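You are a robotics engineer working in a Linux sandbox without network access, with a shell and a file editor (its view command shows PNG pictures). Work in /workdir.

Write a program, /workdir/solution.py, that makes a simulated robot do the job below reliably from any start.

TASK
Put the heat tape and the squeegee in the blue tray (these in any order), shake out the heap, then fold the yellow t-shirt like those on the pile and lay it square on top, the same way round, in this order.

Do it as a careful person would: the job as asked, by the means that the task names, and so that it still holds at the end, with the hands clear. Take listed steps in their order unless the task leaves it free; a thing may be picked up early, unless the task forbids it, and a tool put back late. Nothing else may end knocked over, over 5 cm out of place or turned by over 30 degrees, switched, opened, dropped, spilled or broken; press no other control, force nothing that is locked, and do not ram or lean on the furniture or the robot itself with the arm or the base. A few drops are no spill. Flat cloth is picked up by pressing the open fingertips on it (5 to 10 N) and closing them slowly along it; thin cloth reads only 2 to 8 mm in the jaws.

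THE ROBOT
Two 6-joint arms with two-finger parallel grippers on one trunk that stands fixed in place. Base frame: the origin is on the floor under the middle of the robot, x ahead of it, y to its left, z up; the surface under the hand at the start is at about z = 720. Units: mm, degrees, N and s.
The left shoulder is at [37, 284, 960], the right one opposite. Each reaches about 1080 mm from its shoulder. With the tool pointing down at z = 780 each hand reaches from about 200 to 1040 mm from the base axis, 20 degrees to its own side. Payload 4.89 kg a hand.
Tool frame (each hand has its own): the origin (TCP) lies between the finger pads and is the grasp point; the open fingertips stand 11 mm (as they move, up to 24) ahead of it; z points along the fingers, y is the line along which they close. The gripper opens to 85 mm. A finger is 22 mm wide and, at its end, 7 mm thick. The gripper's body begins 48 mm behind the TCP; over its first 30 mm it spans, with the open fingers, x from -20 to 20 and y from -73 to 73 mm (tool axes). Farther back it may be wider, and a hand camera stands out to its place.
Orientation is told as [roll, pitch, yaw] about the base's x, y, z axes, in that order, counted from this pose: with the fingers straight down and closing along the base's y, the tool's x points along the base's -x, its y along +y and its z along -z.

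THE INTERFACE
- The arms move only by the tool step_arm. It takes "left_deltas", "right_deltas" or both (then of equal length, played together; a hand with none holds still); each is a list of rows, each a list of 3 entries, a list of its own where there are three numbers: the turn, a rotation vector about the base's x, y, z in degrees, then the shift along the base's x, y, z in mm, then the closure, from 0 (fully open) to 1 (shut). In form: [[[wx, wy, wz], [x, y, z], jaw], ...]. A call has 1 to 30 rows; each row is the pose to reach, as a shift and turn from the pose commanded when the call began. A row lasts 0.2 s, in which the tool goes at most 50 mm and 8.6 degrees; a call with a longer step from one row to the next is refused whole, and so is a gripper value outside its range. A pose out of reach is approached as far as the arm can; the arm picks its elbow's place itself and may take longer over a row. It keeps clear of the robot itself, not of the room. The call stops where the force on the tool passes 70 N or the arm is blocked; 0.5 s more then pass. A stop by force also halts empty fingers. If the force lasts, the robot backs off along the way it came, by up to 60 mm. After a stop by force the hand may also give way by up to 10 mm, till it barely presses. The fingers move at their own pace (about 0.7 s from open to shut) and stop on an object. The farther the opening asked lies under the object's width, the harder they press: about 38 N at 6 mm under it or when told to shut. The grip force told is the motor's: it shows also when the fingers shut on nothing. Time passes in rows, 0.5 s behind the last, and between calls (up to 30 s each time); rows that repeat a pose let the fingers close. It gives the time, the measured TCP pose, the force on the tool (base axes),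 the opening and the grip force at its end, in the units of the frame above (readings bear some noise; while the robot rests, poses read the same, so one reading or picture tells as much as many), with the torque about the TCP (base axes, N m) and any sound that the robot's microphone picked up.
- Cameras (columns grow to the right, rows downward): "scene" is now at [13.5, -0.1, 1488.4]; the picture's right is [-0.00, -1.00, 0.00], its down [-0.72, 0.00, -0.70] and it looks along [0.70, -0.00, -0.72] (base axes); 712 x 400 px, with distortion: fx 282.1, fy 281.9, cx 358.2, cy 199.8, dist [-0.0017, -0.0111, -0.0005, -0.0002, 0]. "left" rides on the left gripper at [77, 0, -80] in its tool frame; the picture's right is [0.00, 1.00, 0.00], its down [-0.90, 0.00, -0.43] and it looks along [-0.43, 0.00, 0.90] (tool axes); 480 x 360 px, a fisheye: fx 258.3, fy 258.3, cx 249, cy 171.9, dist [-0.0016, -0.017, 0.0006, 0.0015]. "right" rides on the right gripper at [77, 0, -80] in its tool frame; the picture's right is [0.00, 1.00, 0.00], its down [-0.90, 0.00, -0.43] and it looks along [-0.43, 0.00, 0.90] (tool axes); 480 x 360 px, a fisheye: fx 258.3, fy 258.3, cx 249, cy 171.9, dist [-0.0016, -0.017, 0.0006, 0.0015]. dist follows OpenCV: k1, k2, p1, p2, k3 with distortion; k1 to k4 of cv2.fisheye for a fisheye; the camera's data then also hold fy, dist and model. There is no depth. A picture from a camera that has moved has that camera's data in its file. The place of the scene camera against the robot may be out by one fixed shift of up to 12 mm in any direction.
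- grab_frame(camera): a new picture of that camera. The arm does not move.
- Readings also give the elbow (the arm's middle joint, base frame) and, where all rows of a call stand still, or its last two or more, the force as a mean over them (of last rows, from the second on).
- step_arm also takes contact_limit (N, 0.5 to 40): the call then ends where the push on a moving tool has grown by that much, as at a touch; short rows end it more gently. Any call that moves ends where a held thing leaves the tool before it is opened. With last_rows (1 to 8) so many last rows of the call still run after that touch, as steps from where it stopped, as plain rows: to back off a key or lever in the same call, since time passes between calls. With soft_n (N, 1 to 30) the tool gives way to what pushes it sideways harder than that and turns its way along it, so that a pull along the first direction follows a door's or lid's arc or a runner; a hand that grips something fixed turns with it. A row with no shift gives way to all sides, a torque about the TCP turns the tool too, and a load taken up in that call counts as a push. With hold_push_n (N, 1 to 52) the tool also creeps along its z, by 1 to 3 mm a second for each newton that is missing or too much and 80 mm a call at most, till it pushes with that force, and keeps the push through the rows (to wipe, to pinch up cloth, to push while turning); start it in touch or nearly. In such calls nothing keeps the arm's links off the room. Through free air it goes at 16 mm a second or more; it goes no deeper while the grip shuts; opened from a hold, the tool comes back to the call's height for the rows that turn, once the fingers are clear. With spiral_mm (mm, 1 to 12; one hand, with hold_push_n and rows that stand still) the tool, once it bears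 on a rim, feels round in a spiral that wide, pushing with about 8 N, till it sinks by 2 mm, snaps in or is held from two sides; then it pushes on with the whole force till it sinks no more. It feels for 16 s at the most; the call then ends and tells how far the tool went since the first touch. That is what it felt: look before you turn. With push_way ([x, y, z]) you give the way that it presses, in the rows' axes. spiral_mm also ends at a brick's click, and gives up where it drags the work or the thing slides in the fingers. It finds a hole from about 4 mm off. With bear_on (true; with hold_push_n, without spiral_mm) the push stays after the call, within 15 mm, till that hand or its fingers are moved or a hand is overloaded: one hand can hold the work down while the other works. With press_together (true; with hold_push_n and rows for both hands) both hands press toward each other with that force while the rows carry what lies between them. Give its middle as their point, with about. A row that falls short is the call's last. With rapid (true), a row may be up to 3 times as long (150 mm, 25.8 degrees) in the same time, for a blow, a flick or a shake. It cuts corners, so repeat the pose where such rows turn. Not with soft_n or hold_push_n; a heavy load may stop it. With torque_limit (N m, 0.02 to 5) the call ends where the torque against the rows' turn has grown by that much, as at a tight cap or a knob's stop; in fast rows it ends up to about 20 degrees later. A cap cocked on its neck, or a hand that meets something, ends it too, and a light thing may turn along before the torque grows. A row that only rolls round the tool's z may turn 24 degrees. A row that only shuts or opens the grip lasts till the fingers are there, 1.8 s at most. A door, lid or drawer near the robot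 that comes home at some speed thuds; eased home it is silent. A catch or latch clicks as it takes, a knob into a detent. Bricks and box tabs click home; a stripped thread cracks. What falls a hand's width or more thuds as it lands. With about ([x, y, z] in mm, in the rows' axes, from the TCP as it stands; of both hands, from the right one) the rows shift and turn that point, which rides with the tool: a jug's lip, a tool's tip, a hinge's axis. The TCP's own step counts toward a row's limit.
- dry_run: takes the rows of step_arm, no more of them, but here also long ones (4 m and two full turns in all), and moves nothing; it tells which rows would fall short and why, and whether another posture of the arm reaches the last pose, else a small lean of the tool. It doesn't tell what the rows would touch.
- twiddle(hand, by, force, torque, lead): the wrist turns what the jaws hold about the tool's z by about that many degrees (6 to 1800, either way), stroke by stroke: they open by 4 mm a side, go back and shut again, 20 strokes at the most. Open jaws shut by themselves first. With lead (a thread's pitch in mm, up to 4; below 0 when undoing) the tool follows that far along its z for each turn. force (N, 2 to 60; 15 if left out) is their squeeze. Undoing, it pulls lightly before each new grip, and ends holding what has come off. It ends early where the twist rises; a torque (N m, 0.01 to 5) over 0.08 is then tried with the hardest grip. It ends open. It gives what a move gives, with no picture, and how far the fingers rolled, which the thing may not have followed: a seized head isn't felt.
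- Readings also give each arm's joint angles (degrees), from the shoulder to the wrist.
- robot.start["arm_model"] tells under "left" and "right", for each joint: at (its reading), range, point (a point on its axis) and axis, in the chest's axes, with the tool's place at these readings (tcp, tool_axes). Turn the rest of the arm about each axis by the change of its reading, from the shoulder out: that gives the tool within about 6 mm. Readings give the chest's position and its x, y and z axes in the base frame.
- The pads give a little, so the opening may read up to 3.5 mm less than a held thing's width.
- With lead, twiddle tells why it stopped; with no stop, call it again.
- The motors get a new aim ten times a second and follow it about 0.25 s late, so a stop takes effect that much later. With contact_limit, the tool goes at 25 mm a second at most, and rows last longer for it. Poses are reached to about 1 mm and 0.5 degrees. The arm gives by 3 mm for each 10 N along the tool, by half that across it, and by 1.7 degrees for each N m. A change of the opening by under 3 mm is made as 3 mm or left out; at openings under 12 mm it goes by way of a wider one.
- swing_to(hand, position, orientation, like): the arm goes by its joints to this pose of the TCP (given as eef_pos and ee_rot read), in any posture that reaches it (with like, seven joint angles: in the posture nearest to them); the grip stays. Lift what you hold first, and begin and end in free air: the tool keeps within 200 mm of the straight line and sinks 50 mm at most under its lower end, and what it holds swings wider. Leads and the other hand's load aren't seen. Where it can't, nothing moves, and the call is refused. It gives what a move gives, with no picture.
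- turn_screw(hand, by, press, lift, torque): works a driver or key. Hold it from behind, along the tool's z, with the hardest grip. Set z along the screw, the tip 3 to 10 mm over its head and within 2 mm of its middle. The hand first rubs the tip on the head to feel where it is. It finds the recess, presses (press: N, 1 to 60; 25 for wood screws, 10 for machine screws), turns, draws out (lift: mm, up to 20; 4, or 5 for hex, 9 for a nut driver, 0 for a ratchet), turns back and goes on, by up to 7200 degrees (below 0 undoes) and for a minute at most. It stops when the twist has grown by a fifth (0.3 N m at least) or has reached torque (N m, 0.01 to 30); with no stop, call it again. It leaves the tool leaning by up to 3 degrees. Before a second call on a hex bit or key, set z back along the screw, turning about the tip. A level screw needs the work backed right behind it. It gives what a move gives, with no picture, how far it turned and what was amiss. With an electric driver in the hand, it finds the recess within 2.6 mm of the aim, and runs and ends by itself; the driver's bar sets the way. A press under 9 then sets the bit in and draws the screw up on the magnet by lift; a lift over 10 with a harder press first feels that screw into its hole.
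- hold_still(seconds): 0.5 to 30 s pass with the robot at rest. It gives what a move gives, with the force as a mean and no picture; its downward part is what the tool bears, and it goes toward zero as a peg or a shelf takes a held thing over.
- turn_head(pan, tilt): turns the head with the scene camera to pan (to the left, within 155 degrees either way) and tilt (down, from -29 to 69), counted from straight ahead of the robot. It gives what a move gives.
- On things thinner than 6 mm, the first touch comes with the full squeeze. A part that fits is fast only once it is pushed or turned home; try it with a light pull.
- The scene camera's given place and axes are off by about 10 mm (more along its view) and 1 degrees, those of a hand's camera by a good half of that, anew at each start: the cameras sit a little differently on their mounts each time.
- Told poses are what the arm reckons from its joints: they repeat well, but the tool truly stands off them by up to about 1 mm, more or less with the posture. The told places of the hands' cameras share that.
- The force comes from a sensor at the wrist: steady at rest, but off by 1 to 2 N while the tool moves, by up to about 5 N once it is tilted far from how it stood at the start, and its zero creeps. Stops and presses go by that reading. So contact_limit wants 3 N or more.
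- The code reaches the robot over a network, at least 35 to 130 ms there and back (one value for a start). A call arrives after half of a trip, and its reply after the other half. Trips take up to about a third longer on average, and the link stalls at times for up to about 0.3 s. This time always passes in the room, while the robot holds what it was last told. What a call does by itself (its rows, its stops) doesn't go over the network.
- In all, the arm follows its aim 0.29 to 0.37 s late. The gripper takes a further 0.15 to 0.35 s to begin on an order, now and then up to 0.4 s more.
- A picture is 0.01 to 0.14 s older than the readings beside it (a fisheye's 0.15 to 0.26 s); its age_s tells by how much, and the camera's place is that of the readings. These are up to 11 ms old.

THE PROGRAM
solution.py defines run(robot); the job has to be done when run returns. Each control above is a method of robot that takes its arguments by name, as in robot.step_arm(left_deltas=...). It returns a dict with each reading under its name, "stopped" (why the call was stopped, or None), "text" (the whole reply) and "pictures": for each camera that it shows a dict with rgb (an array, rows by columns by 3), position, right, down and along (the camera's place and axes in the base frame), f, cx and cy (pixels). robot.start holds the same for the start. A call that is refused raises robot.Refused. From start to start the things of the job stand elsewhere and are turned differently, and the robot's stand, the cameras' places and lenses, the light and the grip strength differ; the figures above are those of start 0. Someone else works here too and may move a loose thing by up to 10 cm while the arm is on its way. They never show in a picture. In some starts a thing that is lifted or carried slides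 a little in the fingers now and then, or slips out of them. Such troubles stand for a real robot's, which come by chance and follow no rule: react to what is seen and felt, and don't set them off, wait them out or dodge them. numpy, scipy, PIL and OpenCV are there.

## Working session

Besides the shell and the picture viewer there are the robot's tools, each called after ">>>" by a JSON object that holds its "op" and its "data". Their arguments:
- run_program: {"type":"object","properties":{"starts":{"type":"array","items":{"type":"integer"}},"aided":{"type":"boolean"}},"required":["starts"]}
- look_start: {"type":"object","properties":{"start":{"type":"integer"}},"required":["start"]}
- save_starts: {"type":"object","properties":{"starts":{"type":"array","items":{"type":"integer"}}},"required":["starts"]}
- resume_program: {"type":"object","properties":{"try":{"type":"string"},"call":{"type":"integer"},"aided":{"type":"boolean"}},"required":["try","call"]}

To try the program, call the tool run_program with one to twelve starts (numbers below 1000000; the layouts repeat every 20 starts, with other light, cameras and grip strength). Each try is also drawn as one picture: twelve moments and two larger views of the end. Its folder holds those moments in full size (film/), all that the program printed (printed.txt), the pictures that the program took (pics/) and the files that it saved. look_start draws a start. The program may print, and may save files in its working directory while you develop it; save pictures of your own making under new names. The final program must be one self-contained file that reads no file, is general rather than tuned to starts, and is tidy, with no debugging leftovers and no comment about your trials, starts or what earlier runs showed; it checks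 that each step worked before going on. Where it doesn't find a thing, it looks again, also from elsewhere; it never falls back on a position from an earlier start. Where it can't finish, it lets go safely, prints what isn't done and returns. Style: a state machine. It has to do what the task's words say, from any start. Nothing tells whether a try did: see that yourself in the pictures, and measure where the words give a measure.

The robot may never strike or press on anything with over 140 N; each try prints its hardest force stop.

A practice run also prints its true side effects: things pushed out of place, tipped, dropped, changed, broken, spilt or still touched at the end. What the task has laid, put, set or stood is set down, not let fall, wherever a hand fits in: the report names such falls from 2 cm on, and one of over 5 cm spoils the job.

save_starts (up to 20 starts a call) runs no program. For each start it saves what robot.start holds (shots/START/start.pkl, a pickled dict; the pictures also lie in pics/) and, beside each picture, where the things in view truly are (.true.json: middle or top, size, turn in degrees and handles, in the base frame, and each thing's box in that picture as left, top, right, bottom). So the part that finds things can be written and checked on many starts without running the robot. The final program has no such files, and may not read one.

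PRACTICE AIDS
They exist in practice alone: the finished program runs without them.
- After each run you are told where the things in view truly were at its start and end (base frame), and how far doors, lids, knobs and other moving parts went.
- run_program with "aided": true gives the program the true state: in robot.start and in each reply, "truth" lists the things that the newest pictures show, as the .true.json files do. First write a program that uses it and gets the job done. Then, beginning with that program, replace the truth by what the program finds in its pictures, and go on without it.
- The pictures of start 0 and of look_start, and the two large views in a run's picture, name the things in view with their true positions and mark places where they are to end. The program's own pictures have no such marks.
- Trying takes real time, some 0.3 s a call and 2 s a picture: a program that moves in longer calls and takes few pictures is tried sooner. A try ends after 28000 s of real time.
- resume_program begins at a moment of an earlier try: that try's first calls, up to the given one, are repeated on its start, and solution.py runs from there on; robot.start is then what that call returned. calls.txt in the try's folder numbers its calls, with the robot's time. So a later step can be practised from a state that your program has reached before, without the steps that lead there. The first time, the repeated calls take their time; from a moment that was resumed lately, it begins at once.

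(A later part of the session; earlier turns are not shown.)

```bash
cd /workdir && cat src/c_job.py
```

```text
# ---------------------------------------------------------------- the job

BOARD, TRAY_RIM, PILE_TOP = 729.0, 759.0, 771.0
TIME_ALLOWED = 1500.0
STAR_VIEWS = (("right", 0, 0, (30, 180, 350)), ("right", 0, 0, (30, -200, 350)), ("right", 160, 0, (30, 0, 130)),
              ("right", 90, 20, (30, 0, 130)), ("right", 90, -25, (30, 0, 130)), ("right", 0, 0, (30, 0, 100)),
              ("left", 0, -30, (30, 100, 380)), ("left", 0, -35, (30, 0, 130)))

Thing = namedtuple("Thing", "name find z reach width slot")
Thing.__doc__ = "How a thing is found, how high and how far from its middle it shows, its width in the jaws and its place in the tray."
TRAY = Thing("tray", find_tray, TRAY_RIM - 2, 130.0, None, None)
TAPE = Thing("heat tape", find_tape, 740.0, 60.0, 54.0, 33.0)
SQUEEGEE = Thing("squeegee", find_squeegee, 745.0, 70.0, 36.0, -38.0)

Bite = namedtuple("Bite", "opening depth meet thickness")
Bite.__doc__ = "A pinch across an edge: how far in from it the inner finger stands, and where the fingers meet."
Grip = namedtuple("Grip", "start meet axis yaw opening thickness")
Shirt = namedtuple("Shirt", "points hidden print_up")


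def edge_grip(edge, inward, yaw, bite):
    return Grip(edge + (bite.depth - bite.opening / 2) * way(inward), edge + bite.meet * way(inward), inward,
                wrap(inward - 90, yaw, 180), bite.opening, bite.thickness)


def corner_grip(hand, points, corner):
    inward = heading(points[length(points - corner) < 45].mean(0) - corner)
    spot = corner + 20 * way(inward)
    return Grip(spot, spot, inward + 90, wrap(inward, -90 * SIDE[hand], 180), 45.0, 0.0)


def grip_pose(grip, surface):
    slope = np.degrees(np.arctan2(grip.thickness, grip.opening))
    return Pose.with_tips(at(grip.start, surface + grip.thickness / 2), grip.yaw, slope * way(grip.axis), grip.opening)


def edge_near(points, spot, inward):
    """The outermost point of the cloth on the line through spot that runs along the heading inward."""
    along, aside = (points - spot) @ way(inward), (points - spot) @ way(inward + 90)
    near = (np.abs(aside) < 6) & (np.abs(along) < 70)
    if not near.any():
        raise Setback("the cloth's edge is not where it was expected")
    return spot + along[near].min() * way(inward)


def offset_in(box, points):
    """Where points lie from the middle of a box, along it and to its left."""
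    return (points - box.centre) @ np.array([way(box.facing), way(box.facing + 90)]).T


def lay_frames(end, span, drop, facing, surface, surplus, lean):
    """The poses by which two hands lay down cloth that hangs drop below them, drawing it against the heading facing."""
    path = ((drop + surplus, drop + 25), (drop + surplus - 20, drop - 15), (drop + surplus / 3 - 40, drop - 40), (60, 45), (0, 18))
    return [bar(at(end + to_go * way(facing), surface + height), span, facing, lean * way(facing)) for to_go, height in path]


class Job:
    """A state machine: each state does one step, checks it and returns the next state."""

    SHOULDER_BITE = Bite(45.0, 35.0, 20.0, 3.0)
    FLAP_BITE = Bite(34.0, 25.0, 25.0, 3.0)
    HEM_BITE = Bite(45.0, 36.0, 18.0, 7.0)
    PACKET_BITE = Bite(60.0, 48.0, 22.0, 15.0)
    FOLD_AT = (84.0, 86.0)

    def __init__(self, robot):
        self.arms, self.eyes, self.matcher = Arms(robot), Eyes(robot), Matcher()
        self.to_do = ["stowing the heat tape and the squeegee", "folding the t-shirt and laying it on the pile"]
        self.resume = self.calibrate
        self.setbacks = self.stow_tries = 0
        self.star = self.pile = self.clear = self.middle = self.near = None
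        self.shirt = self.lie = self.spine = self.holder = None
        self.sides_to_fold = []

    def work(self):
        state = self.calibrate
        while state and self.arms.reading["time_s"] < TIME_ALLOWED and self.setbacks < 8:
            try:
                state = state()
            except Setback as setback:
                print(f"Setback: {setback}.")
                self.setbacks += 1
                state = self.recover
        self.stand_clear()
        print("Not done: " + "; ".join(self.to_do) + "." if self.to_do else "Done.")

    # ------------------------------------------------------------ looking

    def look_from(self, hand, pose):
        self.arms.move(Leg({hand: pose}, 400), SETTLE, rapid=True)
        return self.eyes.look(hand)

    def survey(self, y=0.0):
        near, far = Pose(at((535, y), 1095)), Pose(at((730, y), 1050), 0, (10, 0))
        self.arms.move(*self.arms.route({"left": PARK["left"], "right": far}, 400), SETTLE, rapid=True)
        return [self.eyes.look("right"), self.look_from("right", near)]

    def locate(self, thing):
        """Finds a thing from high up, if need be from several places, and measures it from close by."""
        for y in self.star[1] + np.array([0, 200, -150, 400]):
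            box = thing.find(TopView(self.survey(y), thing.z, (730, y), (400, 400), 1.5).on_table())
            for _ in range(3 if box else 0):
                picture = self.look_from("right", Pose(at(box.centre + (30, 0), 890)))
                guess, box = box, thing.find(TopView([picture], thing.z, box.centre, (thing.reach,) * 2, 0.5))
                if not box:
                    break
                if length(box.centre - guess.centre) < 15:
                    return box
        raise Setback(f"the {thing.name} is not in view")

    def cloth_in(self, pictures):
        view = TopView(pictures, TABLE + 4)
        parts = blobs(grown(grown(((view.yellowness > 0.2) | view.blue) & self.clear, 2), -2), 300)
        if not parts:
            return None
        return Shirt(view.xy[parts[0]], view.xy[grown(parts[0], 40) & ~(view.seen & self.clear)],
                     (view.blue & grown(parts[0], -3)).sum() * view.cell ** 2 > 100)

    def see_shirt(self):
        for aside in (-30, -200, 150):
            self.shirt = self.cloth_in(self.survey(self.middle + aside))
            if self.shirt:
                return self.shirt
        raise Setback("the shirt is not in view")

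    def see_pile(self, z):
        """The box round the pile and the view of it, measured at the height z."""
        for _ in range(3):
            view = TopView([self.look_from("right", Pose(self.star + (52, 0, 340)))], z, self.star[:2], (280, 260), 1.0)
            parts = blobs(grown(grown(view.yellow, -3), 3), 15000)
            if not parts:
                break
            box = box_round(view.xy[parts[0]])
            shift = box.centre - 48 * way(box.facing) - self.star[:2]
            self.star = self.star + at(shift, 0)
            if length(shift) < 30:
                return box, view.xy[parts[0]], view.stars()
        raise Setback("the pile is not in view")

    # ------------------------------------------------------------ handling rigid things

    def touch_down(self, z):
        """Lowers the right hand gently until it touches something or its fingertips are at z. Returns their height."""
        arms = self.arms
        arms.move(Leg(arms.shifted(["right"], (0, 0, z - arms.pose["right"].tip[2])), 25), contact_limit=4.0)
        return arms.pose["right"].tip[2]

    def pick(self, thing, spot, yaw, opening):
        arms = self.arms
        arms.move(Leg({"right": Pose.with_tips(at(spot, TRAY_RIM + 12), yaw, width=opening)}), SETTLE)
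        floor = self.touch_down(TABLE - 4)
        if floor > BOARD + 10:
            raise Setback(f"something is in the way of the fingers at the {thing.name}")
        grip = Pose.with_tips(at(spot, floor + 5), yaw, width=thing.width)
        arms.move(Leg({"right": grip._replace(width=opening)}), Leg({"right": grip._replace(width=thing.width - 9)}, rows=5))
        self.check_grasp(thing)

    def check_grasp(self, thing):
        if not -6 < self.arms.opening("right") - thing.width < 6:
            raise Setback(f"the {thing.name} is not between the fingers")

    def carry(self, thing, spot, yaw):
        """Takes the held thing to spot, just above the tray's rim, and lowers it. Returns whether it came to stand low."""
        arms = self.arms
        up = arms.pose["right"].shifted((0, 0, TRAY_RIM + 15 - arms.pose["right"].tip[2]))
        arms.move(Leg({"right": up}, 100), Leg({"right": up._replace(pos=at(spot, up.pos[2]), yaw=yaw)}, 100), SETTLE)
        self.check_grasp(thing)
        return self.touch_down(TABLE - 4) < TRAY_RIM - 9

    def release(self, opening):
        arms = self.arms
        arms.move(Leg(arms.shifted(["right"], (0, 0, 0.5), opening), rows=3), SETTLE, Leg(arms.shifted(["right"], (0, 0, 70), opening), 120))

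    # ------------------------------------------------------------ handling cloth

    def check_hold(self, hands):
        for hand in hands:
            if not self.arms.holds(hand):
                raise Setback(f"the {hand} hand holds no cloth")

    def pinch(self, grips, then=(), surface=TABLE):
        """Presses the open fingertips on the cloth and closes them slowly along it.

        The hands nod so that they can also go through the poses then. Returns these poses with the same nods.
        """
        arms = self.arms

        def raised(height):
            return {hand: grip_pose(grip, surface + height) for hand, grip in grips.items()}

        def pressed(height):
            return {hand: pose.shifted((0, 0, 11 * np.sin(np.radians(abs(nods[hand])))))
                    for hand, pose in nodded(raised(height), nods).items()}

        nods = arms.nods_for([raised(75), raised(0), *then], empty=True)
        arms.move(*arms.route(pressed(75)), Leg(pressed(22)), SETTLE)
        rest = {hand: arms.force(hand)[2] for hand in grips}
        arms.move(Leg(pressed(6)), Leg(pressed(-1), rows=2), Leg({}))
        for _ in range(3):
            excess = {hand: arms.force(hand)[2] - rest[hand] - 7.5 for hand in grips}
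            if max(map(abs, excess.values())) < 3.5:
                break
            arms.move(Leg({hand: arms.pose[hand].shifted((0, 0, np.clip(0.3 * excess[hand], -3, 12))) for hand in grips}), SETTLE)
        shut = {hand: Pose.with_tips(arms.pose[hand].tip + at(grip.meet - grip.start, 0), grip.yaw, arms.pose[hand].lean)
                for hand, grip in grips.items()}
        arms.move(Leg(shut, rows=max(grip.opening for grip in grips.values()) / 7, ramp=True), Leg({}))
        self.check_hold(grips)
        return [nodded(frame, nods) for frame in then]

    def let_go(self, hands):
        opened = self.arms.shifted(hands, width=35.0)
        back, up = retreat(opened)
        self.arms.move(Leg(opened), SETTLE, Leg(back, 150), Leg(up))

    def shake(self, hands):
        high, low = self.arms.shifted(hands), self.arms.shifted(hands, (0, 0, -130))
        self.arms.move(*[Leg(low, 700), Leg({}), Leg(high, 700), Leg({})] * 2, rapid=True)
        self.check_hold(hands)

    def trail(self, holder, shake):
        """Lets the shirt hang from one hand and then draws it out over the table toward that hand's side."""
        arms, side, free = self.arms, SIDE[holder], OTHER[holder]

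        def both(holder_y, holder_z, free_y):
            return {holder: Pose.with_tips(at((500, self.middle + side * holder_y), holder_z), -90 * side, (0, -16 * side)),
                    free: Pose(at((500, self.middle + side * free_y), 1000), 90 * side)}

        top = both(-180, 1215, -500)
        halfway = arms.pose[holder].toward(top[holder], 0.5)
        arms.move(Leg({holder: halfway._replace(pos=at(halfway.pos, 1160)), free: top[free]}), Leg(top))
        self.check_hold([holder])
        if shake:
            self.shake([holder])
        arms.move(Leg(both(260, 880, -50), 220), SETTLE)
        self.check_hold([holder])

    def take_tail(self, holder):
        """Pinches the end of the trailing shirt with the free hand."""
        arms, side, free = self.arms, SIDE[holder], OTHER[holder]
        tail = self.cloth_in([self.eyes.look(free)])
        tail = tail or self.cloth_in([self.look_from(free, arms.pose[free].nodded(20).shifted((0, 50 * side, 0)))])
        if not tail:
            raise Setback("the end of the shirt is not in view")
        self.pinch({free: corner_grip(free, tail.points, tail.points[np.argmin(side * tail.points[:, 1])])})

    def stretch(self, centre, slack, taut):
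        """Draws the hands apart until the cloth between them is straight. Returns their distance."""
        self.arms.move(Leg(bar(centre, slack)), SETTLE)
        self.check_hold(HANDS)
        self.arms.move(Leg(bar(centre, taut), 25), contact_limit=3.5)
        span = self.arms.pose["left"].pos[1] - self.arms.pose["right"].pos[1] - 6
        self.arms.move(Leg(bar(centre, span)))
        return span

    def lay(self, frames):
        nods = self.arms.nods_for(frames + retreat(frames[-1]))
        first, *rest = (nodded(frame, nods) for frame in frames)
        self.arms.move(Leg(first), SETTLE, *(Leg(frame, 180) for frame in rest))
        self.check_hold(HANDS)
        self.let_go(HANDS)
        self.setbacks = 0

    def turn_over(self, grips, targets, height):
        """Pinches a flap with both hands, carries it over in an arc and sets it down."""
        back = way(heading(sum(grips[hand].meet - targets[hand] for hand in HANDS)))
        arc = []
        for part in np.linspace(0, 1, 9)[1:]:
            arc.append({})
            for hand, grip in grips.items():
                chord = at(targets[hand] - grip.meet, height)
                tip = at(grip.meet, TABLE + 0.38 * length(chord) * np.sin(np.pi * part)) + chord * (1 - np.cos(np.pi * part)) / 2
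                arc[-1][hand] = Pose.with_tips(tip, grip.yaw, 35 * part * back)
        arc = self.pinch(grips, arc + retreat(arc[-1]))[:len(arc)]
        self.arms.move(*(Leg(frame, 170) for frame in arc))
        self.check_hold(HANDS)
        self.let_go(HANDS)

    def stand_clear(self):
        """Sets down what the hands still hold and parks them, as far as that can be done."""
        arms = self.arms
        lifted = [hand for hand in HANDS if arms.holds(hand) and arms.pose[hand].tip[2] > TABLE + 60]
        with suppress(Setback):
            if self.middle is None and arms.holds("right"):
                self.touch_down(TABLE - 4)
            elif lifted:
                arms.move(Leg({hand: bar(at((560, self.middle), TABLE + 50), 220)[hand] for hand in lifted}, 150))
        for hand in HANDS:
            with suppress(Setback):
                arms.move(Leg(arms.shifted([hand], width=min(arms.opening(hand) + 25, OPEN))), SETTLE)
        for hand in HANDS * 2:
            with suppress(Setback):
                arms.move(Leg(arms.shifted([hand], (0, 0, max(0.0, 880 - arms.pose[hand].pos[2])))))
        for hand in HANDS * 2:
            with suppress(Setback):
                arms.move(*arms.route({hand: PARK[hand]}))

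    # ------------------------------------------------------------ states: preparing and stowing

    def calibrate(self):
        """Finds the print on the pile and views it from several sides to learn how the hand cameras sit."""
        view = TopView(self.survey(-120.0 * (self.setbacks % 4)), PILE_TOP)
        stars = view.stars()
        if not stars:
            raise Setback("the pile is not in view")
        guess = at(min(stars, key=lambda star: view.table[length(view.xy - star) < 170].mean()), PILE_TOP)
        sightings = []
        for hand, yaw, lean, offset in STAR_VIEWS:
            pose = Pose(guess, yaw, (0, lean))
            if hand == "left":
                self.arms.move(Leg({"right": Pose(at((450, -560), 1100))}, 400), rapid=True)
            picture = self.look_from(hand, pose.shifted(pose.rot.apply(offset)))
            for star in TopView([picture], PILE_TOP, guess[:2], (100, 100), 0.5).stars()[:1]:
                sightings.append((hand, picture, at(star, PILE_TOP)))
        self.arms.move(Leg({"left": PARK["left"]}, 400), rapid=True)
        if len(sightings) < 6:
            raise Setback("the pile's print is not in view from all sides")
        self.star, miss = self.eyes.calibrate(sightings, guess)
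        if miss >= 3.0:
            raise Setback("the views of the pile do not agree")
        self.resume, self.setbacks = self.stow, 0
        return self.stow

    def stow(self):
        """Looks what is in the tray, and puts in the next thing that is not."""
        tray = self.locate(TRAY)
        taken = None
        for thing in (TAPE, SQUEEGEE):
            box = self.locate(thing)
            along, aside = offset_in(tray, box.centre)
            inside = abs(along) < (tray.long - thing.width) / 2 + 4 and abs(aside) < (tray.wide - thing.width) / 2 + 4
            if inside and (thing is SQUEEGEE or abs(along) > 20 or self.stow_tries > 3):
                taken = along
                continue
            self.stow_tries += 1
            slot = thing.slot if taken is None else -np.sign(taken) * abs(thing.slot)
            if thing is TAPE:
                last = wrap(tray.facing - 90, 0, 180)
                first = last + (0 if inside else (0, 45, -45)[self.setbacks % 3])
            else:
                first, last = wrap(box.facing, 90, 180), wrap(tray.facing, 90, 180)
            self.pick(thing, box.centre, first, thing.width + 20)
            fits = self.carry(thing, tray.centre + slot * way(wrap(tray.facing, 90, 180)), last)
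            if not fits:
                self.carry(thing, box.centre, first)
            self.release(thing.width + 10)
            if not fits:
                raise Setback(f"the {thing.name} did not go down into the tray")
            return self.stow
        self.to_do.pop(0)
        self.resume, self.setbacks = self.map_table, 0
        return self.map_table

    def map_table(self):
        """Notes the bare table round the heap: the room in which the shirt may be spread."""
        view = TopView(self.survey(120.0 * (self.setbacks % 3)), TABLE)
        heaps = [blob for blob in blobs(view.yellow, 2000) if not blob[length(view.xy - self.star[:2]) < 10].any()]
        heaps = [blob for blob in heaps if view.table[grown(blob, 10) & ~grown(blob, 5)].mean() > 0.5]
        if not heaps:
            raise Setback("the heap is not in view")
        self.clear = grown(grown(view.table | grown(heaps[0], 10), 1), -1)
        y = view.xy[heaps[0]].mean(0)[1]
        self.near = view.xy[self.clear & (np.abs(view.xy[..., 1] - y) < 30), 0].min()
        blocked = view.xy[grown(grown(view.seen & ~self.clear, -2), 2)]
        beside = blocked[(blocked[:, 0] > self.near + 30) & (blocked[:, 0] < self.near + 480), 1]
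        self.middle = beside[beside < y].max(initial=y - 380) + 278
        self.resume, self.setbacks = self.inspect, 0
        return self.inspect

    # ------------------------------------------------------------ states: spreading the shirt

    def inspect(self):
        """Looks how the shirt lies and picks the step that brings it nearer to lying flat on its face, collar near."""
        points, hidden, print_up = self.see_shirt()
        box = box_round(points)
        if max(box.long, box.wide) < 320 or self.setbacks > 2:
            return self.shake_heap
        misfit, self.lie = self.matcher.fit(points, hidden, flat=True)
        if misfit < 0.45 and not print_up and abs(wrap(self.lie.facing)) < 12 and abs(self.lie.y - self.middle) < 50:
            self.sides_to_fold = [1, -1]
            return self.fold_side
        if misfit >= 0.45:
            misfit, self.lie = self.matcher.fit(points, hidden)
            if misfit > 0.35:
                self.lie = None
                return self.shake_by_corner
        left, right = (self.lie.place(self.for_hand(hand, SHOULDER)) for hand in HANDS)
        bare = all(self.lie.bare(self.for_hand(hand, SHOULDER), 22) for hand in HANDS)
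        if bare and abs(wrap(heading(left - right) - 90)) < 95 and self.setbacks < 2:
            return self.lay_by_shoulders
        return self.shake_by_corner

    def for_hand(self, hand, point):
        """That point of the shirt, or its mirror image, which this hand must hold for the print to face the robot."""
        flipped = self.shirt.print_up != (self.lie.beyond(PRINT) > 0)
        return point * (1, -SIDE[hand] if flipped else SIDE[hand])

    def shake_heap(self):
        """Pinches the top of the heap, shakes it out and passes it by its end to the other hand."""
        arms, points = self.arms, self.shirt.points
        spot = points[length(points - points.mean(0)).argmin()]
        arms.move(Leg({"right": Pose(at(spot, 860), 45.0, width=45.0)}))
        for height in (58, 40):
            arms.move(Leg({"right": Pose(at(spot, TABLE + height), 45.0, width=45.0)}, 150))
            arms.move(Leg(arms.shifted(["right"], width=0.0)))
            if arms.opening("right") > 2.0:
                break
            arms.move(Leg(arms.shifted(["right"], width=45.0)))
        else:
            self.pinch({"right": Grip(spot, spot, 135.0, 45.0, 45.0, 0.0)})
        self.trail("right", shake=True)
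        self.take_tail("right")
        arms.move(Leg(bar(at((500, self.middle), 1080), 200)))
        self.check_hold(["left"])
        arms.move(Leg(arms.shifted(["right"], width=60.0)), SETTLE)
        self.holder = "left"
        return self.lay_by_ends

    def shake_by_corner(self):
        """Takes a corner that sticks out: a sleeve or else a corner of the hem, if the shirt's lie is known."""
        points = self.shirt.points
        hull = cv2.approxPolyDP(cv2.convexHull(points.astype(np.float32)), 12, True)[:, 0].astype(float)
        known = [(hand, self.lie.place(self.for_hand(hand, point))) for point in (SLEEVE_TIP, HEM_CORNER) for hand in HANDS
                 if self.lie and self.lie.bare(self.for_hand(hand, point), 18)]
        if known:
            self.holder, spot = known[0]
            corner = points[length(points - (spot + 0.3 * (spot - points.mean(0)))).argmin()]
        else:
            ends = hull[list(np.unravel_index(cdist(hull, hull).argmax(), (len(hull),) * 2))]
            corner = hull[np.abs((hull - ends[0]) @ way(heading(ends[1] - ends[0]) + 90)).argmax()]
            self.holder = "left" if corner[1] > self.middle else "right"
        self.pinch({self.holder: corner_grip(self.holder, points, corner)})
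        return self.lay_by_ends

    def lay_by_ends(self):
        """Takes the end opposite the held one, shakes the shirt between them and lays it down."""
        self.trail(self.holder, shake=False)
        self.take_tail(self.holder)
        chord = length(self.arms.pose["left"].tip - self.arms.pose["right"].tip)
        span = self.stretch(at((520, self.middle), 1170), max(chord - 20, 200), 535)
        self.shake(HANDS)
        self.lay(lay_frames(np.array([self.near + 90, self.middle - 225 + span / 2]), span, 300, 0, TABLE, 90, 15))
        return self.inspect

    def lay_by_shoulders(self):
        """Holds the shirt up by its shoulders, shakes it and lays it out with its collar near."""
        spots = {hand: self.for_hand(hand, SHOULDER) for hand in HANDS}
        inward = heading(self.lie.place(spots["left"] + (10, 0)) - self.lie.place(spots["left"]))
        edges = {hand: edge_near(self.shirt.points, self.lie.place(spot), inward) for hand, spot in spots.items()}
        facing, span = wrap(heading(edges["left"] - edges["right"]) - 90), length(edges["left"] - edges["right"])
        held = SHOULDER[0] + self.SHOULDER_BITE.depth
        drop = SHIRT_LENGTH - held
        lifted = bar(at(sum(edges.values()) / 2 + 90 * way(inward), TABLE + 200), span, facing)
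        lifted, = self.pinch({hand: edge_grip(edge, inward, facing - 90 * SIDE[hand], self.SHOULDER_BITE)
                              for hand, edge in edges.items()}, [lifted])
        self.arms.move(Leg(lifted), Leg(bar(at((620, self.middle), TABLE + drop + 70), span)))
        self.shake(HANDS)
        self.lay(self.shoulder_frames(np.array([self.near + 45 + held, self.middle]), span, drop))
        return self.inspect

    def shoulder_frames(self, end, span, drop):
        return lay_frames(end, span, drop, 0, TABLE, 90, 35)

    # ------------------------------------------------------------ states: folding and stacking

    def find_spine(self):
        """The line from the middle of the collar to that of the hem, as a box round the flat shirt's body."""
        points = self.shirt.points
        down = points @ way(self.lie.facing)
        collar, hem = points[down < down.min() + 30].mean(0), points[(down > down.max() - 70) & (down < down.max() - 25)].mean(0)
        facing = heading(hem - collar)
        down = (points - collar) @ way(facing)
        return Box(collar + (down.min() + down.max()) / 2 * way(facing), facing, np.ptp(down), None)

    def fold_side(self):
        """Folds one side over the back, by the sleeve and the hem corner."""
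        if len(self.sides_to_fold) == 2:
            self.spine = self.find_spine()
        side, spine, points = self.sides_to_fold.pop(0), self.spine, self.shirt.points
        inward = spine.facing - 90 * side
        down, out = (offset_in(spine, points) * (1, side)).T
        hem = down[(out > 90) & (out < 135)].max()
        sleeve = (out > out[down < 20].max() - 8) & (down < 20)
        own = "left" if side > 0 else "right"
        grips, targets = {}, {}
        for hand, (d, u) in {own: (hem - 20, 147), OTHER[own]: (down[sleeve].mean() + 4, out[sleeve].max())}.items():
            edge = edge_near(points, spine.centre + d * way(spine.facing) - u * way(inward), inward)
            grips[hand] = edge_grip(edge, inward, 0, self.FLAP_BITE)
            flap = side * offset_in(spine, edge)[1] - np.interp(d, (-spine.long / 2, spine.long / 2), self.FOLD_AT)
            targets[hand] = edge + (2 * flap - self.FLAP_BITE.depth) * way(inward)
        self.turn_over(grips, targets, 17)
        down, out = (offset_in(spine, self.see_shirt().points) * (1, side)).T
        if not 75 < out.max() < 112:
            raise Setback(f"the folded side reaches {out.max():.0f} mm from the middle")
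        return self.fold_side if self.sides_to_fold else self.fold_half

    def end_grips(self, box, bite, span):
        """Grips on the far edge of a folded shape."""
        inward = box.facing + 180
        spots = {hand: box.centre + box.long / 2 * way(box.facing) + side * span / 2 * way(box.facing + 90) for hand, side in SIDE.items()}
        return {hand: edge_grip(edge_near(self.shirt.points, spot, inward), inward, box.facing - 90 * SIDE[hand], bite)
                for hand, spot in spots.items()}

    def fold_half(self):
        """Folds the hem over to the collar."""
        box = box_round(self.shirt.points)
        line = box.centre - (box.long / 2 - 8 - self.HEM_BITE.depth) * way(box.facing)
        self.turn_over(self.end_grips(box, self.HEM_BITE, 130),
                       {hand: line + side * 65 * way(box.facing + 90) for hand, side in SIDE.items()}, 26)
        box = box_round(self.see_shirt().points)
        if not (200 < box.long < 250 and 165 < box.wide < 215):
            raise Setback(f"the folded shirt measures {box.long:.0f} by {box.wide:.0f} mm")
        return self.stack

    def stack(self):
        """Lifts the folded shirt by its fold and lays it on the pile, which turns its print up."""
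        self.pile, _, _ = self.see_pile(self.star[2] - 8)
        box, bite, pile = box_round(self.shirt.points), self.PACKET_BITE, self.pile
        drop = box.long - bite.depth
        centre = box.centre + 20 * way(box.facing)
        lifts = self.pinch(self.end_grips(box, bite, 125), [bar(at(centre, z), 125, box.facing) for z in (TABLE + drop, PILE_TOP + drop + 35)])
        self.arms.move(*(Leg(frame, 150) for frame in lifts))
        self.check_hold(HANDS)
        end = pile.centre - (box.long / 2 - bite.depth + 10) * way(pile.facing)
        self.lay(lay_frames(end, 125, drop, pile.facing, PILE_TOP, 40, 35))
        return self.check_stack

    def check_stack(self):
        """Measures the pile with the shirt on it."""
        self.arms.move(*self.arms.route({"left": PARK["left"]}))
        box, points, stars = self.see_pile(PILE_TOP + 8)
        self.to_do.clear()

    def recover(self):
        """Goes on with a shirt that still hangs from a hand; else lets go and starts again from what can be seen."""
        arms = self.arms
        holders = [hand for hand in HANDS if arms.holds(hand) and arms.pose[hand].tip[2] > TABLE + 130]
        if holders and self.middle is not None and self.setbacks < 3:
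            self.holder = holders[0]
            arms.move(Leg(arms.shifted([OTHER[self.holder]], width=60.0)), SETTLE)
            return self.lay_by_ends
        self.stand_clear()
        return self.resume


def run(robot):
    Job(robot).work()
```

```bash
cd /workdir && cat src/a_core.py
```

```text
"""Put the tape and the squeegee in the tray, shake out the t-shirt, fold it and lay it on the pile.

Lengths are in mm, angles in degrees and forces in N, in the robot's base frame.
"""
from collections import namedtuple
from contextlib import suppress
from itertools import product, takewhile

import cv2
import numpy as np
from scipy.optimize import least_squares, minimize
from scipy.spatial.distance import cdist
from scipy.spatial.transform import Rotation

HANDS = ("left", "right")
SIDE = {"left": 1, "right": -1}
OTHER = {"left": "right", "right": "left"}
TABLE = 720.0
OPEN = 85.0
NODS = (0, 8, -8, 16, -16, 24, -24, 32, -32)

Leg = namedtuple("Leg", "poses speed rows ramp", defaults=(240.0, 1, False))
SETTLE = Leg({}, rows=2)


class Setback(Exception):
    """A step did not work; the robot has to let go, look again and go on from what it sees."""


# ---------------------------------------------------------------- geometry

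def way(angle):
    return np.array([np.cos(np.radians(angle)), np.sin(np.radians(angle))])


def heading(vector):
    return float(np.degrees(np.arctan2(vector[1], vector[0])))


def length(vector):
    return np.linalg.norm(vector, axis=-1)


def wrap(angle, centre=0.0, period=360.0):
    return (angle - centre + period / 2) % period - period / 2 + centre


def at(xy, z):
    return np.array([xy[0], xy[1], z], float)


def tilt(lean):
    return Rotation.from_rotvec([lean[1], -lean[0], 0.0], degrees=True)


def tip_reach(width):
    """How far the fingertips stand ahead of the TCP at this opening."""
    return 11.0 + 0.93 * (np.sqrt(57.15 ** 2 - (width / 2 - 4.9) ** 2) - 43.0)


class Pose(namedtuple("Pose", "pos yaw lean width", defaults=(0.0, (0.0, 0.0), OPEN))):
    """A hand whose camera looks along the heading yaw and whose jaws close across it.

    The fingers point down, and along the horizontal vector lean by as many degrees as it is long.
    """

    @classmethod
    def with_tips(cls, tip, yaw, lean=(0.0, 0.0), width=0.0):
        return cls(tip - tilt(lean).apply([0.0, 0.0, -tip_reach(width)]), yaw, lean, width)

    @property
    def rot(self):
        return tilt(self.lean) * Rotation.from_euler("z", self.yaw, degrees=True)

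    @property
    def pointing(self):
        return tilt(self.lean).apply([0.0, 0.0, -1.0])

    @property
    def tip(self):
        return self.pos + self.pointing * tip_reach(self.width)

    def nodded(self, angle):
        """The same fingertips with the hand leaned along its heading, which keeps both of them level."""
        return Pose.with_tips(self.tip, self.yaw, self.lean + angle * way(self.yaw), self.width)

    def shifted(self, shift):
        return self._replace(pos=self.pos + shift)

    def toward(self, goal, part):
        return Pose(*(np.add(old, part * np.subtract(new, old)) for old, new in zip(self, goal)))


PARK = {hand: Pose(np.array([450.0, 450.0 * side, 1050.0]), -90.0 * side) for hand, side in SIDE.items()}


def bar(centre, span, facing=0.0, lean=(0.0, 0.0)):
    """Both hands shut, side by side across the heading facing, with their cameras outward."""
    return {hand: Pose.with_tips(centre + at(side * span / 2 * way(facing + 90), 0), facing - 90 * side, lean)
            for hand, side in SIDE.items()}


def nodded(frame, nods):
    return {hand: pose.nodded(nods[hand]) for hand, pose in frame.items()}


def retreat(frame):
    """The poses by which open hands leave cloth that they have laid down: back along the fingers, then up."""
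    back = {hand: pose.shifted((0, 0, 8) - 38 * pose.pointing)._replace(width=35.0) for hand, pose in frame.items()}
    return [back, {hand: pose.shifted((0, 0, 50))._replace(lean=np.multiply(pose.lean, 0.7)) for hand, pose in back.items()}]


# ---------------------------------------------------------------- arms

def arm_shape(hand, pose):
    """Balls (x, y, z, radius) that cover the arm in this pose, and the reach it has to spare."""
    side, up = SIDE[hand], np.array([0.0, 0.0, 1.0])
    camera, jaws, fingers = pose.rot.apply([[-1.0, 0, 0], [0, 1.0, 0], [0, 0, -1.0]])
    shoulder, flange = np.array([60.0, 420.0 * side, 960.0]), pose.pos - 241.7 * fingers
    swing = heading(flange - shoulder) + side * np.degrees(np.arcsin(133.3 / max(length((flange - shoulder)[:2]), 134.0)))
    out, inward = at(way(swing), 0), at(way(swing - 90 * side), 0)
    link = np.cross(fingers, -side * inward)
    link /= length(link)
    wrist = flange - 99.7 * link
    far, high = (wrist - shoulder) @ out, wrist[2] - shoulder[2]
    spare = 817.0 - np.hypot(far, high)
    chord = 817.0 - max(spare, 0.1)
    rise = np.arctan2(high, far) + np.arccos((425.0 ** 2 + chord ** 2 - 392.2 ** 2) / (850.0 * chord))
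    elbow = shoulder + 425.0 * (np.cos(rise) * out + np.sin(rise) * up)
    palm, spread = pose.pos - 60 * fingers, jaws * (8 + pose.width / 2)
    limbs = [(elbow, elbow + 150 * inward, 60), (elbow, wrist - 126 * inward, 40), (wrist - 148 * inward, wrist, 42),
             (wrist - 20 * link, flange, 42), (flange - 20 * fingers, pose.pos - 95 * fingers, 42),
             (palm - spread, palm + spread, 23), (palm, pose.pos + 12 * fingers, 12 + pose.width / 4),
             (pose.pos - 100 * fingers + 60 * camera, pose.pos - 95 * fingers + 80 * camera, 24)]
    return np.vstack([np.linspace([*a, r], [*b, r], 2 + int(length(b - a) / 25)) for a, b, r in limbs]), spare


def arm_gap(left, right):
    return (cdist(left[:, :3], right[:, :3]) - left[:, 3:] - right[:, 3]).min()


class Arms:
    """Moves the hands through absolute poses and keeps track of the poses last commanded."""

    def __init__(self, robot):
        self.robot = robot
        self.reading = robot.start
        self.pose = {hand: self.measured(hand, Pose(None)) for hand in HANDS}

    def measured(self, hand, near):
        rot = Rotation.from_euler("xyz", self.reading[hand + "_ee_rot"], degrees=True)
        fingers = rot.apply([0.0, 0.0, -1.0])
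        lean = np.degrees(np.arctan2(length(fingers[:2]), -fingers[2])) * way(heading(fingers))
        yaw = heading((tilt(lean).inv() * rot).apply([1.0, 0.0, 0.0]))
        return Pose(np.array(self.reading[hand + "_eef_pos"], float), wrap(yaw, near.yaw), lean, near.width)

    def force(self, hand):
        return np.array(self.reading[hand + "_force"], float)

    def opening(self, hand):
        return self.reading[hand + "_gripper_width"]

    def holds(self, hand):
        return self.opening(hand) > self.pose[hand].width + 1.5

    def shifted(self, hands, shift=(0, 0, 0), width=None):
        """The present poses, shifted and with another opening."""
        poses = {hand: self.pose[hand].shifted(shift) for hand in hands}
        return poses if width is None else {hand: pose._replace(width=width) for hand, pose in poses.items()}

    def move(self, *legs, **options):
        """Plays the legs. Returns whether a contact_limit ended them; any other stop is a setback."""
        rows = self.rows_for(legs, 3 if options.get("rapid") else 1)
        while rows:
            count = len(list(takewhile(lambda row: all(abs(pose.yaw - self.pose[hand].yaw) < 165 for hand, pose in row.items()),
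                                       rows[:30])))
            stopped, rows = self.play(rows[:count], options), rows[count:]
            if stopped and "contact_limit" in options and "left the tool" not in stopped:
                return True
            if stopped:
                raise Setback(f"the arms were stopped: {stopped}")
        return False

    def route(self, goal, speed=240.0):
        """Legs to the goal poses: both hands at once or, where the arms would meet on the way, one after the other."""
        def gap(legs):
            return min(arm_gap(*(arm_shape(hand, row.get(hand, self.pose[hand]))[0] for hand in HANDS))
                       for row in self.rows_for(legs, 1))

        firsts = [[]] + [[Leg({hand: pose}, speed)] for hand, pose in goal.items()]
        firsts += [[Leg({hand: PARK[hand]}, speed), Leg({OTHER[hand]: goal[OTHER[hand]]}, speed)]
                   for hand in HANDS if len(goal) == 2]
        return max((first + [Leg(goal, speed)] for first in firsts), key=lambda legs: min(gap(legs), 20.0))

    def nods_for(self, frames, empty=False):
        """The least nod of each hand with which the arms get through these poses; empty hands may come by a detour."""
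        def options(hand):
            for nod in NODS if hand in frames[0] else NODS[:1]:
                balls, spare = zip(*(arm_shape(hand, frame.get(hand, self.pose[hand]).nodded(nod)) for frame in frames))
                if min(spare) > 8:
                    yield nod, balls

        ranked = []
        for (left, left_balls), (right, right_balls) in product(*map(options, HANDS)):
            gap = min(map(arm_gap, left_balls, right_balls))
            if gap > 5:
                ranked.append((left ** 2 + right ** 2 + 100 * max(0.0, 25 - gap), left, right))
        for _, *pair in sorted(ranked)[:25]:
            nods = dict(zip(HANDS, pair))
            first, *rest = (nodded(frame, nods) for frame in frames)
            if self.can_follow((self.route(first) if empty else [Leg(first)]) + [Leg(frame) for frame in rest]):
                return nods
        raise Setback("the arms have no room for the next move")

    def can_follow(self, legs):
        rows = self.rows_for(legs, 1)
        rows = [rows[index] for index in np.unique(np.linspace(0, len(rows) - 1, 30).round().astype(int))]
        try:
            return "fall short" not in self.robot.dry_run(**self.deltas(rows))["text"]
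        except self.robot.Refused:
            return False

    def rows_for(self, legs, haste):
        now = {hand: self.pose[hand] for hand in HANDS if any(hand in leg.poses for leg in legs)}
        rows = []
        for leg in legs:
            goal, count = {**now, **leg.poses}, leg.rows
            for hand, old in now.items():
                nod = length(np.subtract(goal[hand].lean, old.lean))
                turn = np.hypot(nod, abs(goal[hand].yaw - old.yaw) + 0.5 * nod * bool(goal[hand].yaw != old.yaw))
                count = max(count, length(goal[hand].pos - old.pos) / (0.2 * leg.speed), turn / (8.4 * haste))
                if not leg.ramp:
                    now[hand] = old._replace(width=goal[hand].width)
            count = int(np.ceil(count))
            rows += [{hand: old.toward(goal[hand], step / count) for hand, old in now.items()} for step in range(1, count + 1)]
            now = goal
        return rows

    def deltas(self, rows):
        return {hand + "_deltas": [[(row[hand].rot * self.pose[hand].rot.inv()).as_rotvec(degrees=True).tolist(),
                                    (row[hand].pos - self.pose[hand].pos).tolist(),
                                    float(np.clip(1 - row[hand].width / OPEN, 0, 1))] for row in rows]
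                for hand in rows[0]}

    def play(self, rows, options):
        """Plays the rows in one call. Returns why the hands did not get to their end, or None."""
        try:
            self.reading = self.robot.step_arm(**self.deltas(rows), **options)
        except self.robot.Refused as refusal:
            raise Setback(f"a move was refused: {refusal}") from refusal
        stopped = self.reading["stopped"] or ("a pose is out of reach" if "out of reach" in self.reading["text"] else None)
        for hand, goal in rows[-1].items():
            self.pose[hand] = self.measured(hand, goal) if stopped else goal
        return stopped
```

```bash
cd /workdir && cat src/b_eyes.py
```

```text
# ---------------------------------------------------------------- seeing

TABLE_COLOUR = np.array([125.0, 160.0, 140.0])
FINGER_ROW = 200


def project(picture, points):
    x, y, z = np.moveaxis((points - picture["position"]) @ picture["axes"].T, -1, 0)
    k = picture["dist"]
    if picture["model"] == "fisheye":
        radius = np.maximum(np.hypot(x, y), 1e-9)
        angle = np.arctan2(radius, z)
        scale = angle * (1 + k[0] * angle ** 2 + k[1] * angle ** 4 + k[2] * angle ** 6 + k[3] * angle ** 8) / radius
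        u, v = x * scale, y * scale
        valid = (angle < 0.95) & (picture["fy"] * v + picture["cy"] < FINGER_ROW)
    else:
        a, b = x / np.maximum(z, 1.0), y / np.maximum(z, 1.0)
        r2 = np.minimum(a * a + b * b, 3.0)
        scale = 1 + k[0] * r2 + k[1] * r2 ** 2 + k[4] * r2 ** 3
        u = a * scale + 2 * k[2] * a * b + k[3] * (r2 + 2 * a * a)
        v = b * scale + k[2] * (r2 + 2 * b * b) + 2 * k[3] * a * b
        valid = r2 < 3.0
    u, v = picture["f"] * u + picture["cx"], picture["fy"] * v + picture["cy"]
    rows, columns = picture["rgb"].shape[:2]
    return u.astype(np.float32), v.astype(np.float32), valid & (u > 1) & (v > 1) & (u < columns - 2) & (v < rows - 2)


def disc(radius):
    return cv2.getStructuringElement(cv2.MORPH_ELLIPSE, (2 * int(radius) + 1,) * 2)


def grown(mask, cells):
    return (cv2.dilate if cells > 0 else cv2.erode)(mask.astype(np.uint8), disc(abs(cells))) > 0


def blobs(mask, least):
    """The connected parts of at least so many cells, holes filled, largest first."""
    outlines, _ = cv2.findContours(mask.astype(np.uint8), cv2.RETR_EXTERNAL, cv2.CHAIN_APPROX_NONE)
    outlines = sorted((o for o in outlines if cv2.contourArea(o) >= least), key=cv2.contourArea, reverse=True)
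    return [cv2.drawContours(np.zeros(mask.shape, np.uint8), [o], 0, 1, -1) > 0 for o in outlines]


class Colours:
    """Sorts white-balanced pixels by the colours of the things in this job."""

    def __init__(self, rgb):
        self.rgb = rgb
        red, green, blue = np.moveaxis(rgb / (rgb.max(-1, keepdims=True) + 1.0), -1, 0)
        lit = rgb.max(-1) > 25
        self.yellowness = (np.minimum(red, green) - blue) * lit * (green > 0.75 * red) * (green < 1.15 * red)
        self.yellow = self.yellowness > 0.35
        self.blue = lit & (blue - red > 0.24) & (blue - green > 0.1)
        self.redness = lit * (red - green)
        self.orange = (self.redness > 0.17) & (blue < green)
        self.green = lit & (green - red > 0.36) & (green - blue > 0.22)
        self.table = lit & (green - red > 0.1) & (green - red < 0.36) & (green > blue) & (green - blue < 0.25)


class TopView(Colours):
    """Pictures laid out on a level plane; each cell comes from the picture that sees it most steeply."""

    def __init__(self, pictures, z, centre=(730.0, 0.0), half=(400.0, 620.0), cell=2.0):
        self.cell = cell
        self.xy = np.stack(np.meshgrid(*(c + np.arange(-h, h, cell) for c, h in zip(centre, half)), indexing="ij"), -1)
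        points = np.dstack([self.xy, np.full(self.xy.shape[:2], z)])
        rgb, steepest = np.zeros(points.shape, np.float32), np.zeros(points.shape[:2])
        for picture in pictures:
            u, v, valid = project(picture, points)
            steep = valid * (picture["position"][2] - z) / length(points - picture["position"])
            better = steep > steepest
            rgb[better], steepest[better] = cv2.remap(picture["rgb"], u, v, cv2.INTER_LINEAR)[better], steep[better]
        self.seen = steepest > 0
        super().__init__(rgb)

    def on_table(self):
        """Blanks what lies beyond the table's edges."""
        cells = [np.argwhere(part)[:, ::-1] for part in blobs(grown(self.table, -2), 4000 / self.cell ** 2)]
        if cells:
            top = cv2.fillConvexPoly(np.zeros(self.seen.shape, np.uint8), cv2.convexHull(np.int32(np.vstack(cells))), 1)
            super().__init__(self.rgb * top[..., None])
        return self

    def stars(self):
        """The middles of the whole blue prints that have yellow all round them."""
        return [self.xy[blob].mean(0) for blob in blobs(self.blue, 900 / self.cell ** 2)
                if (self.yellowness[grown(blob, 14 / self.cell) & ~grown(blob, 9 / self.cell)] > 0.28).mean() > 0.75]


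def nudged(picture, error):
    """The picture with its camera shifted and turned by error, which is given in the camera's own axes."""
    turn = Rotation.from_rotvec(error[3:], degrees=True).as_matrix()
    return {**picture, "position": picture["position"] + error[:3] @ picture["axes"], "axes": turn.T @ picture["axes"]}


class Eyes:
    """Takes white-balanced pictures and corrects the hand cameras for the way they sit on their mounts."""

    def __init__(self, robot):
        self.robot = robot
        self.error = {camera: np.zeros(6) for camera in robot.start["pictures"]}
        self.gain = {camera: self.balance(picture["rgb"]) for camera, picture in robot.start["pictures"].items()}

    @staticmethod
    def balance(rgb):
        pixels = rgb.reshape(-1, 3).astype(float)
        red, green, blue = pixels.T
        table = (green > 80) & (green > 1.08 * red) & (green > blue) & (blue > 0.9 * red)
        return TABLE_COLOUR / np.median(pixels[table], 0) if table.sum() > 2000 else np.ones(3)

    def look(self, camera):
        raw = self.robot.grab_frame(camera=camera)["pictures"][camera]
        picture = {**raw, "rgb": (raw["rgb"] * self.gain[camera]).astype(np.float32),
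                   "position": np.array(raw["position"], float),
                   "axes": np.array([raw["right"], raw["down"], raw["along"]], float)}
        return nudged(picture, self.error[camera])

    def calibrate(self, sightings, guess):
        """Fits the mounts to sightings (hand, picture, point on the ray) of one spot. Returns the spot and the worst miss."""
        def misses(unknown):
            spot, errors = unknown[:3], dict(zip(HANDS, unknown[3:].reshape(2, 6)))
            rows = []
            for hand, picture, point in sightings:
                true = nudged(picture, errors[hand])
                ray = (picture["axes"] @ (point - picture["position"])) @ true["axes"]
                rows.append(np.cross(spot - true["position"], ray / length(ray)))
            return np.concatenate(rows + [0.7 * unknown[3:] / np.tile(np.repeat([4.0, 0.4], 3), 2)])

        result = least_squares(misses, np.r_[guess, np.zeros(12)])
        worst = length(result.fun[:-12].reshape(-1, 3)).max()
        if worst < 3.0:
            self.error.update(zip(HANDS, result.x[3:].reshape(2, 6)))
        return result.x[:3], worst


Box = namedtuple("Box", "centre facing long wide")


def box_round(points, facing=0.0):
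    """The smallest rectangle round the points; its long measure runs along the side nearest to the heading facing."""
    angle = wrap(cv2.minAreaRect(points.astype(np.float32))[2], facing, 90.0)
    axes = np.array([way(angle), way(angle + 90)])
    low, high = (points @ axes.T).min(0), (points @ axes.T).max(0)
    return Box((low + high) / 2 @ axes, angle, *(high - low))


def long_box(points):
    """The smallest rectangle round the points, facing along its longer side."""
    return max(box_round(points, 45.0), box_round(points, 135.0), key=lambda box: box.long)


def parts_of_size(view, mask, least, most):
    """The connected parts, without their thin offshoots, whose area lies between these bounds."""
    mask = grown(grown(mask, -1.5 / view.cell), 1.5 / view.cell)
    return [part for part in blobs(mask, least / view.cell ** 2) if part.sum() * view.cell ** 2 < most]


def find_tray(view):
    parts = parts_of_size(view, grown(grown(view.blue, 3 / view.cell), -3 / view.cell), 6000, 25000)
    return long_box(view.xy[parts[0]]) if parts else None


def find_tape(view):
    parts = [part for part in parts_of_size(view, view.orange, 900, 5500) if (view.redness[part] > 0.24).mean() > 0.25]
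    return long_box(view.xy[max(parts, key=lambda part: (view.redness[part] > 0.24).sum())]) if parts else None


def find_squeegee(view):
    """Finds the green blade; the handle lies along that side of it which is redder."""
    parts = parts_of_size(view, view.green, 300, 2500)
    if not parts:
        return None
    blade = long_box(view.xy[parts[0]])
    along, aside = ((view.xy - blade.centre) @ way(blade.facing + turn) for turn in (0, 90))
    side = max((1, -1), key=lambda side: view.redness[(np.abs(along) < 25) & (np.abs(side * aside - 19) < 7)].mean())
    return blade._replace(centre=blade.centre + 11 * side * way(blade.facing + 90))


# ---------------------------------------------------------------- the shirt's shape

SHIRT_LENGTH = 442.0
HALF_OUTLINE = np.array([(10, 0), (0, 50), (45, 135), (126, 240), (205, 176), (192, 150), (SHIRT_LENGTH, 147)], float)
OUTLINE = np.vstack([HALF_OUTLINE, HALF_OUTLINE[:0:-1] * [1, -1]])
MIDDLE = np.array([200.0, 0.0])
PRINT = np.array([155.0, 0.0])
SHOULDER = np.array([36.0, 115.0])
SLEEVE_TIP, HEM_CORNER = HALF_OUTLINE[3], HALF_OUTLINE[-1]


class Lie(namedtuple("Lie", "x y facing crease depth")):
    """How the shirt lies: the place of its middle, the heading from collar to hem, and one straight fold.

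    Points of the shirt are (down from the collar, sideways). Those more than depth from its middle, along the
    heading crease, are folded over or under.
    """

    def beyond(self, points):
        return (points - MIDDLE) @ way(self.crease) - self.depth

    def place(self, points):
        points = np.asarray(points, float)
        folded = points - MIDDLE - 2 * np.maximum(self.beyond(points), 0)[..., None] * way(self.crease)
        return folded @ np.array([way(self.facing), way(self.facing + 90)]) + (self.x, self.y)

    def parts(self):
        """The outlines of the two sides of the fold, as they lie."""
        over = self.beyond(OUTLINE)
        parts = ([], [])
        for a, b, s, t in zip(OUTLINE, np.roll(OUTLINE, -1, 0), over, np.roll(over, -1)):
            parts[int(s > 0)].append(a)
            if (s > 0) != (t > 0):
                for part in parts:
                    part.append(a + (b - a) * s / (s - t))
        return [self.place(part) for part in parts if len(part) > 2]

    def bare(self, point, margin):
        """Whether this point of the shirt is at least margin away from the fold and from the other side of it."""
        over = float(self.beyond(np.asarray(point, float)))
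        twin = point - 2 * over * way(self.crease)
        return abs(over) > margin and cv2.pointPolygonTest(OUTLINE.astype(np.float32), tuple(twin), True) < -margin

    def drawn(self, origin, cell, size):
        image = np.zeros((size, size), np.uint8)
        for part in self.parts():
            cv2.fillPoly(image, [np.int32((part[:, ::-1] - origin[::-1]) / cell * 16)], 1, shift=4)
        return image


def radii(points):
    """The middle of the points and how far they reach from it, in steps of five degrees."""
    offsets = points - points.mean(0)
    reach = np.zeros(72)
    np.maximum.at(reach, np.floor(np.degrees(np.arctan2(offsets[:, 1], offsets[:, 0])) / 5).astype(int) % 72, length(offsets))
    return points.mean(0), reach


class Matcher:
    """Finds the lie that best explains the shirt's silhouette."""

    CELL, SIZE, NO_FOLD = 4.0, 200, 400.0

    def __init__(self):
        self.lies = [Lie(0, 0, 0, 0, self.NO_FOLD)]
        self.lies += [Lie(0, 0, 0, crease, depth) for crease in range(0, 360, 6)
                      for depth in np.arange(0, ((OUTLINE - MIDDLE) @ way(crease)).max(), 12)]
        origin = np.full(2, -400.0)
        shapes = [radii(np.argwhere(lie.drawn(origin, 5.0, 160)) * 5.0 + origin) for lie in self.lies]
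        self.middles, self.reaches = (np.array(column) for column in zip(*shapes))

    def seeds(self, points, flat):
        middle, reach = radii(points)
        reaches = self.reaches[:1] if flat else self.reaches
        misfit = np.stack([np.abs(reaches - np.roll(reach, -step)).mean(1) for step in range(72)], 1)
        seeds = []
        for index, step in (divmod(rank, 72) for rank in np.argsort(misfit, axis=None)[:600]):
            x, y = middle - self.middles[index] @ np.array([way(5 * step), way(5 * step + 90)])
            lie = self.lies[index]._replace(x=x, y=y, facing=5.0 * step)
            if all(length(lie.place(OUTLINE) - other.place(OUTLINE)).mean() > 40 for other in seeds):
                seeds.append(lie)
            if len(seeds) == (5 if flat else 14):
                break
        return seeds

    def fit(self, points, hidden, flat=False, seeds=None):
        """Returns the misfit, which is under 0.2 where the lie explains the silhouette well, and the lie."""
        origin = points.mean(0) - self.CELL * self.SIZE / 2

        def cells(xy):
            return tuple(np.clip(np.round((xy - origin) / self.CELL).astype(int), 0, self.SIZE - 1).T)

        seen = np.zeros((self.SIZE, self.SIZE), np.uint8)
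        seen[cells(points)] = 1
        weight = np.minimum(sum(cv2.distanceTransform(part, cv2.DIST_L2, 3) for part in (seen, 1 - seen)), 5) / seen.sum()
        weight[cells(hidden)] = 0
        free = 3 if flat else 5
        results = []
        for lie in seeds or self.seeds(points, flat):
            def misfit(values):
                return float(weight[Lie(*values, *lie[free:]).drawn(origin, self.CELL, self.SIZE) != seen].sum())

            values = np.array(lie[:free], float)
            for scale in (1.0, 0.4):
                simplex = np.vstack([values, values + scale * np.diag([12, 12, 5, 5, 14][:free])])
                result = minimize(misfit, values, method="Nelder-Mead",
                                  options={"initial_simplex": simplex, "xatol": 0.7, "fatol": 0.002, "maxfev": 200})
                values = result.x
            results.append((result.fun, Lie(*values, *lie[free:])))
        return min(results, key=lambda result: result[0])
```

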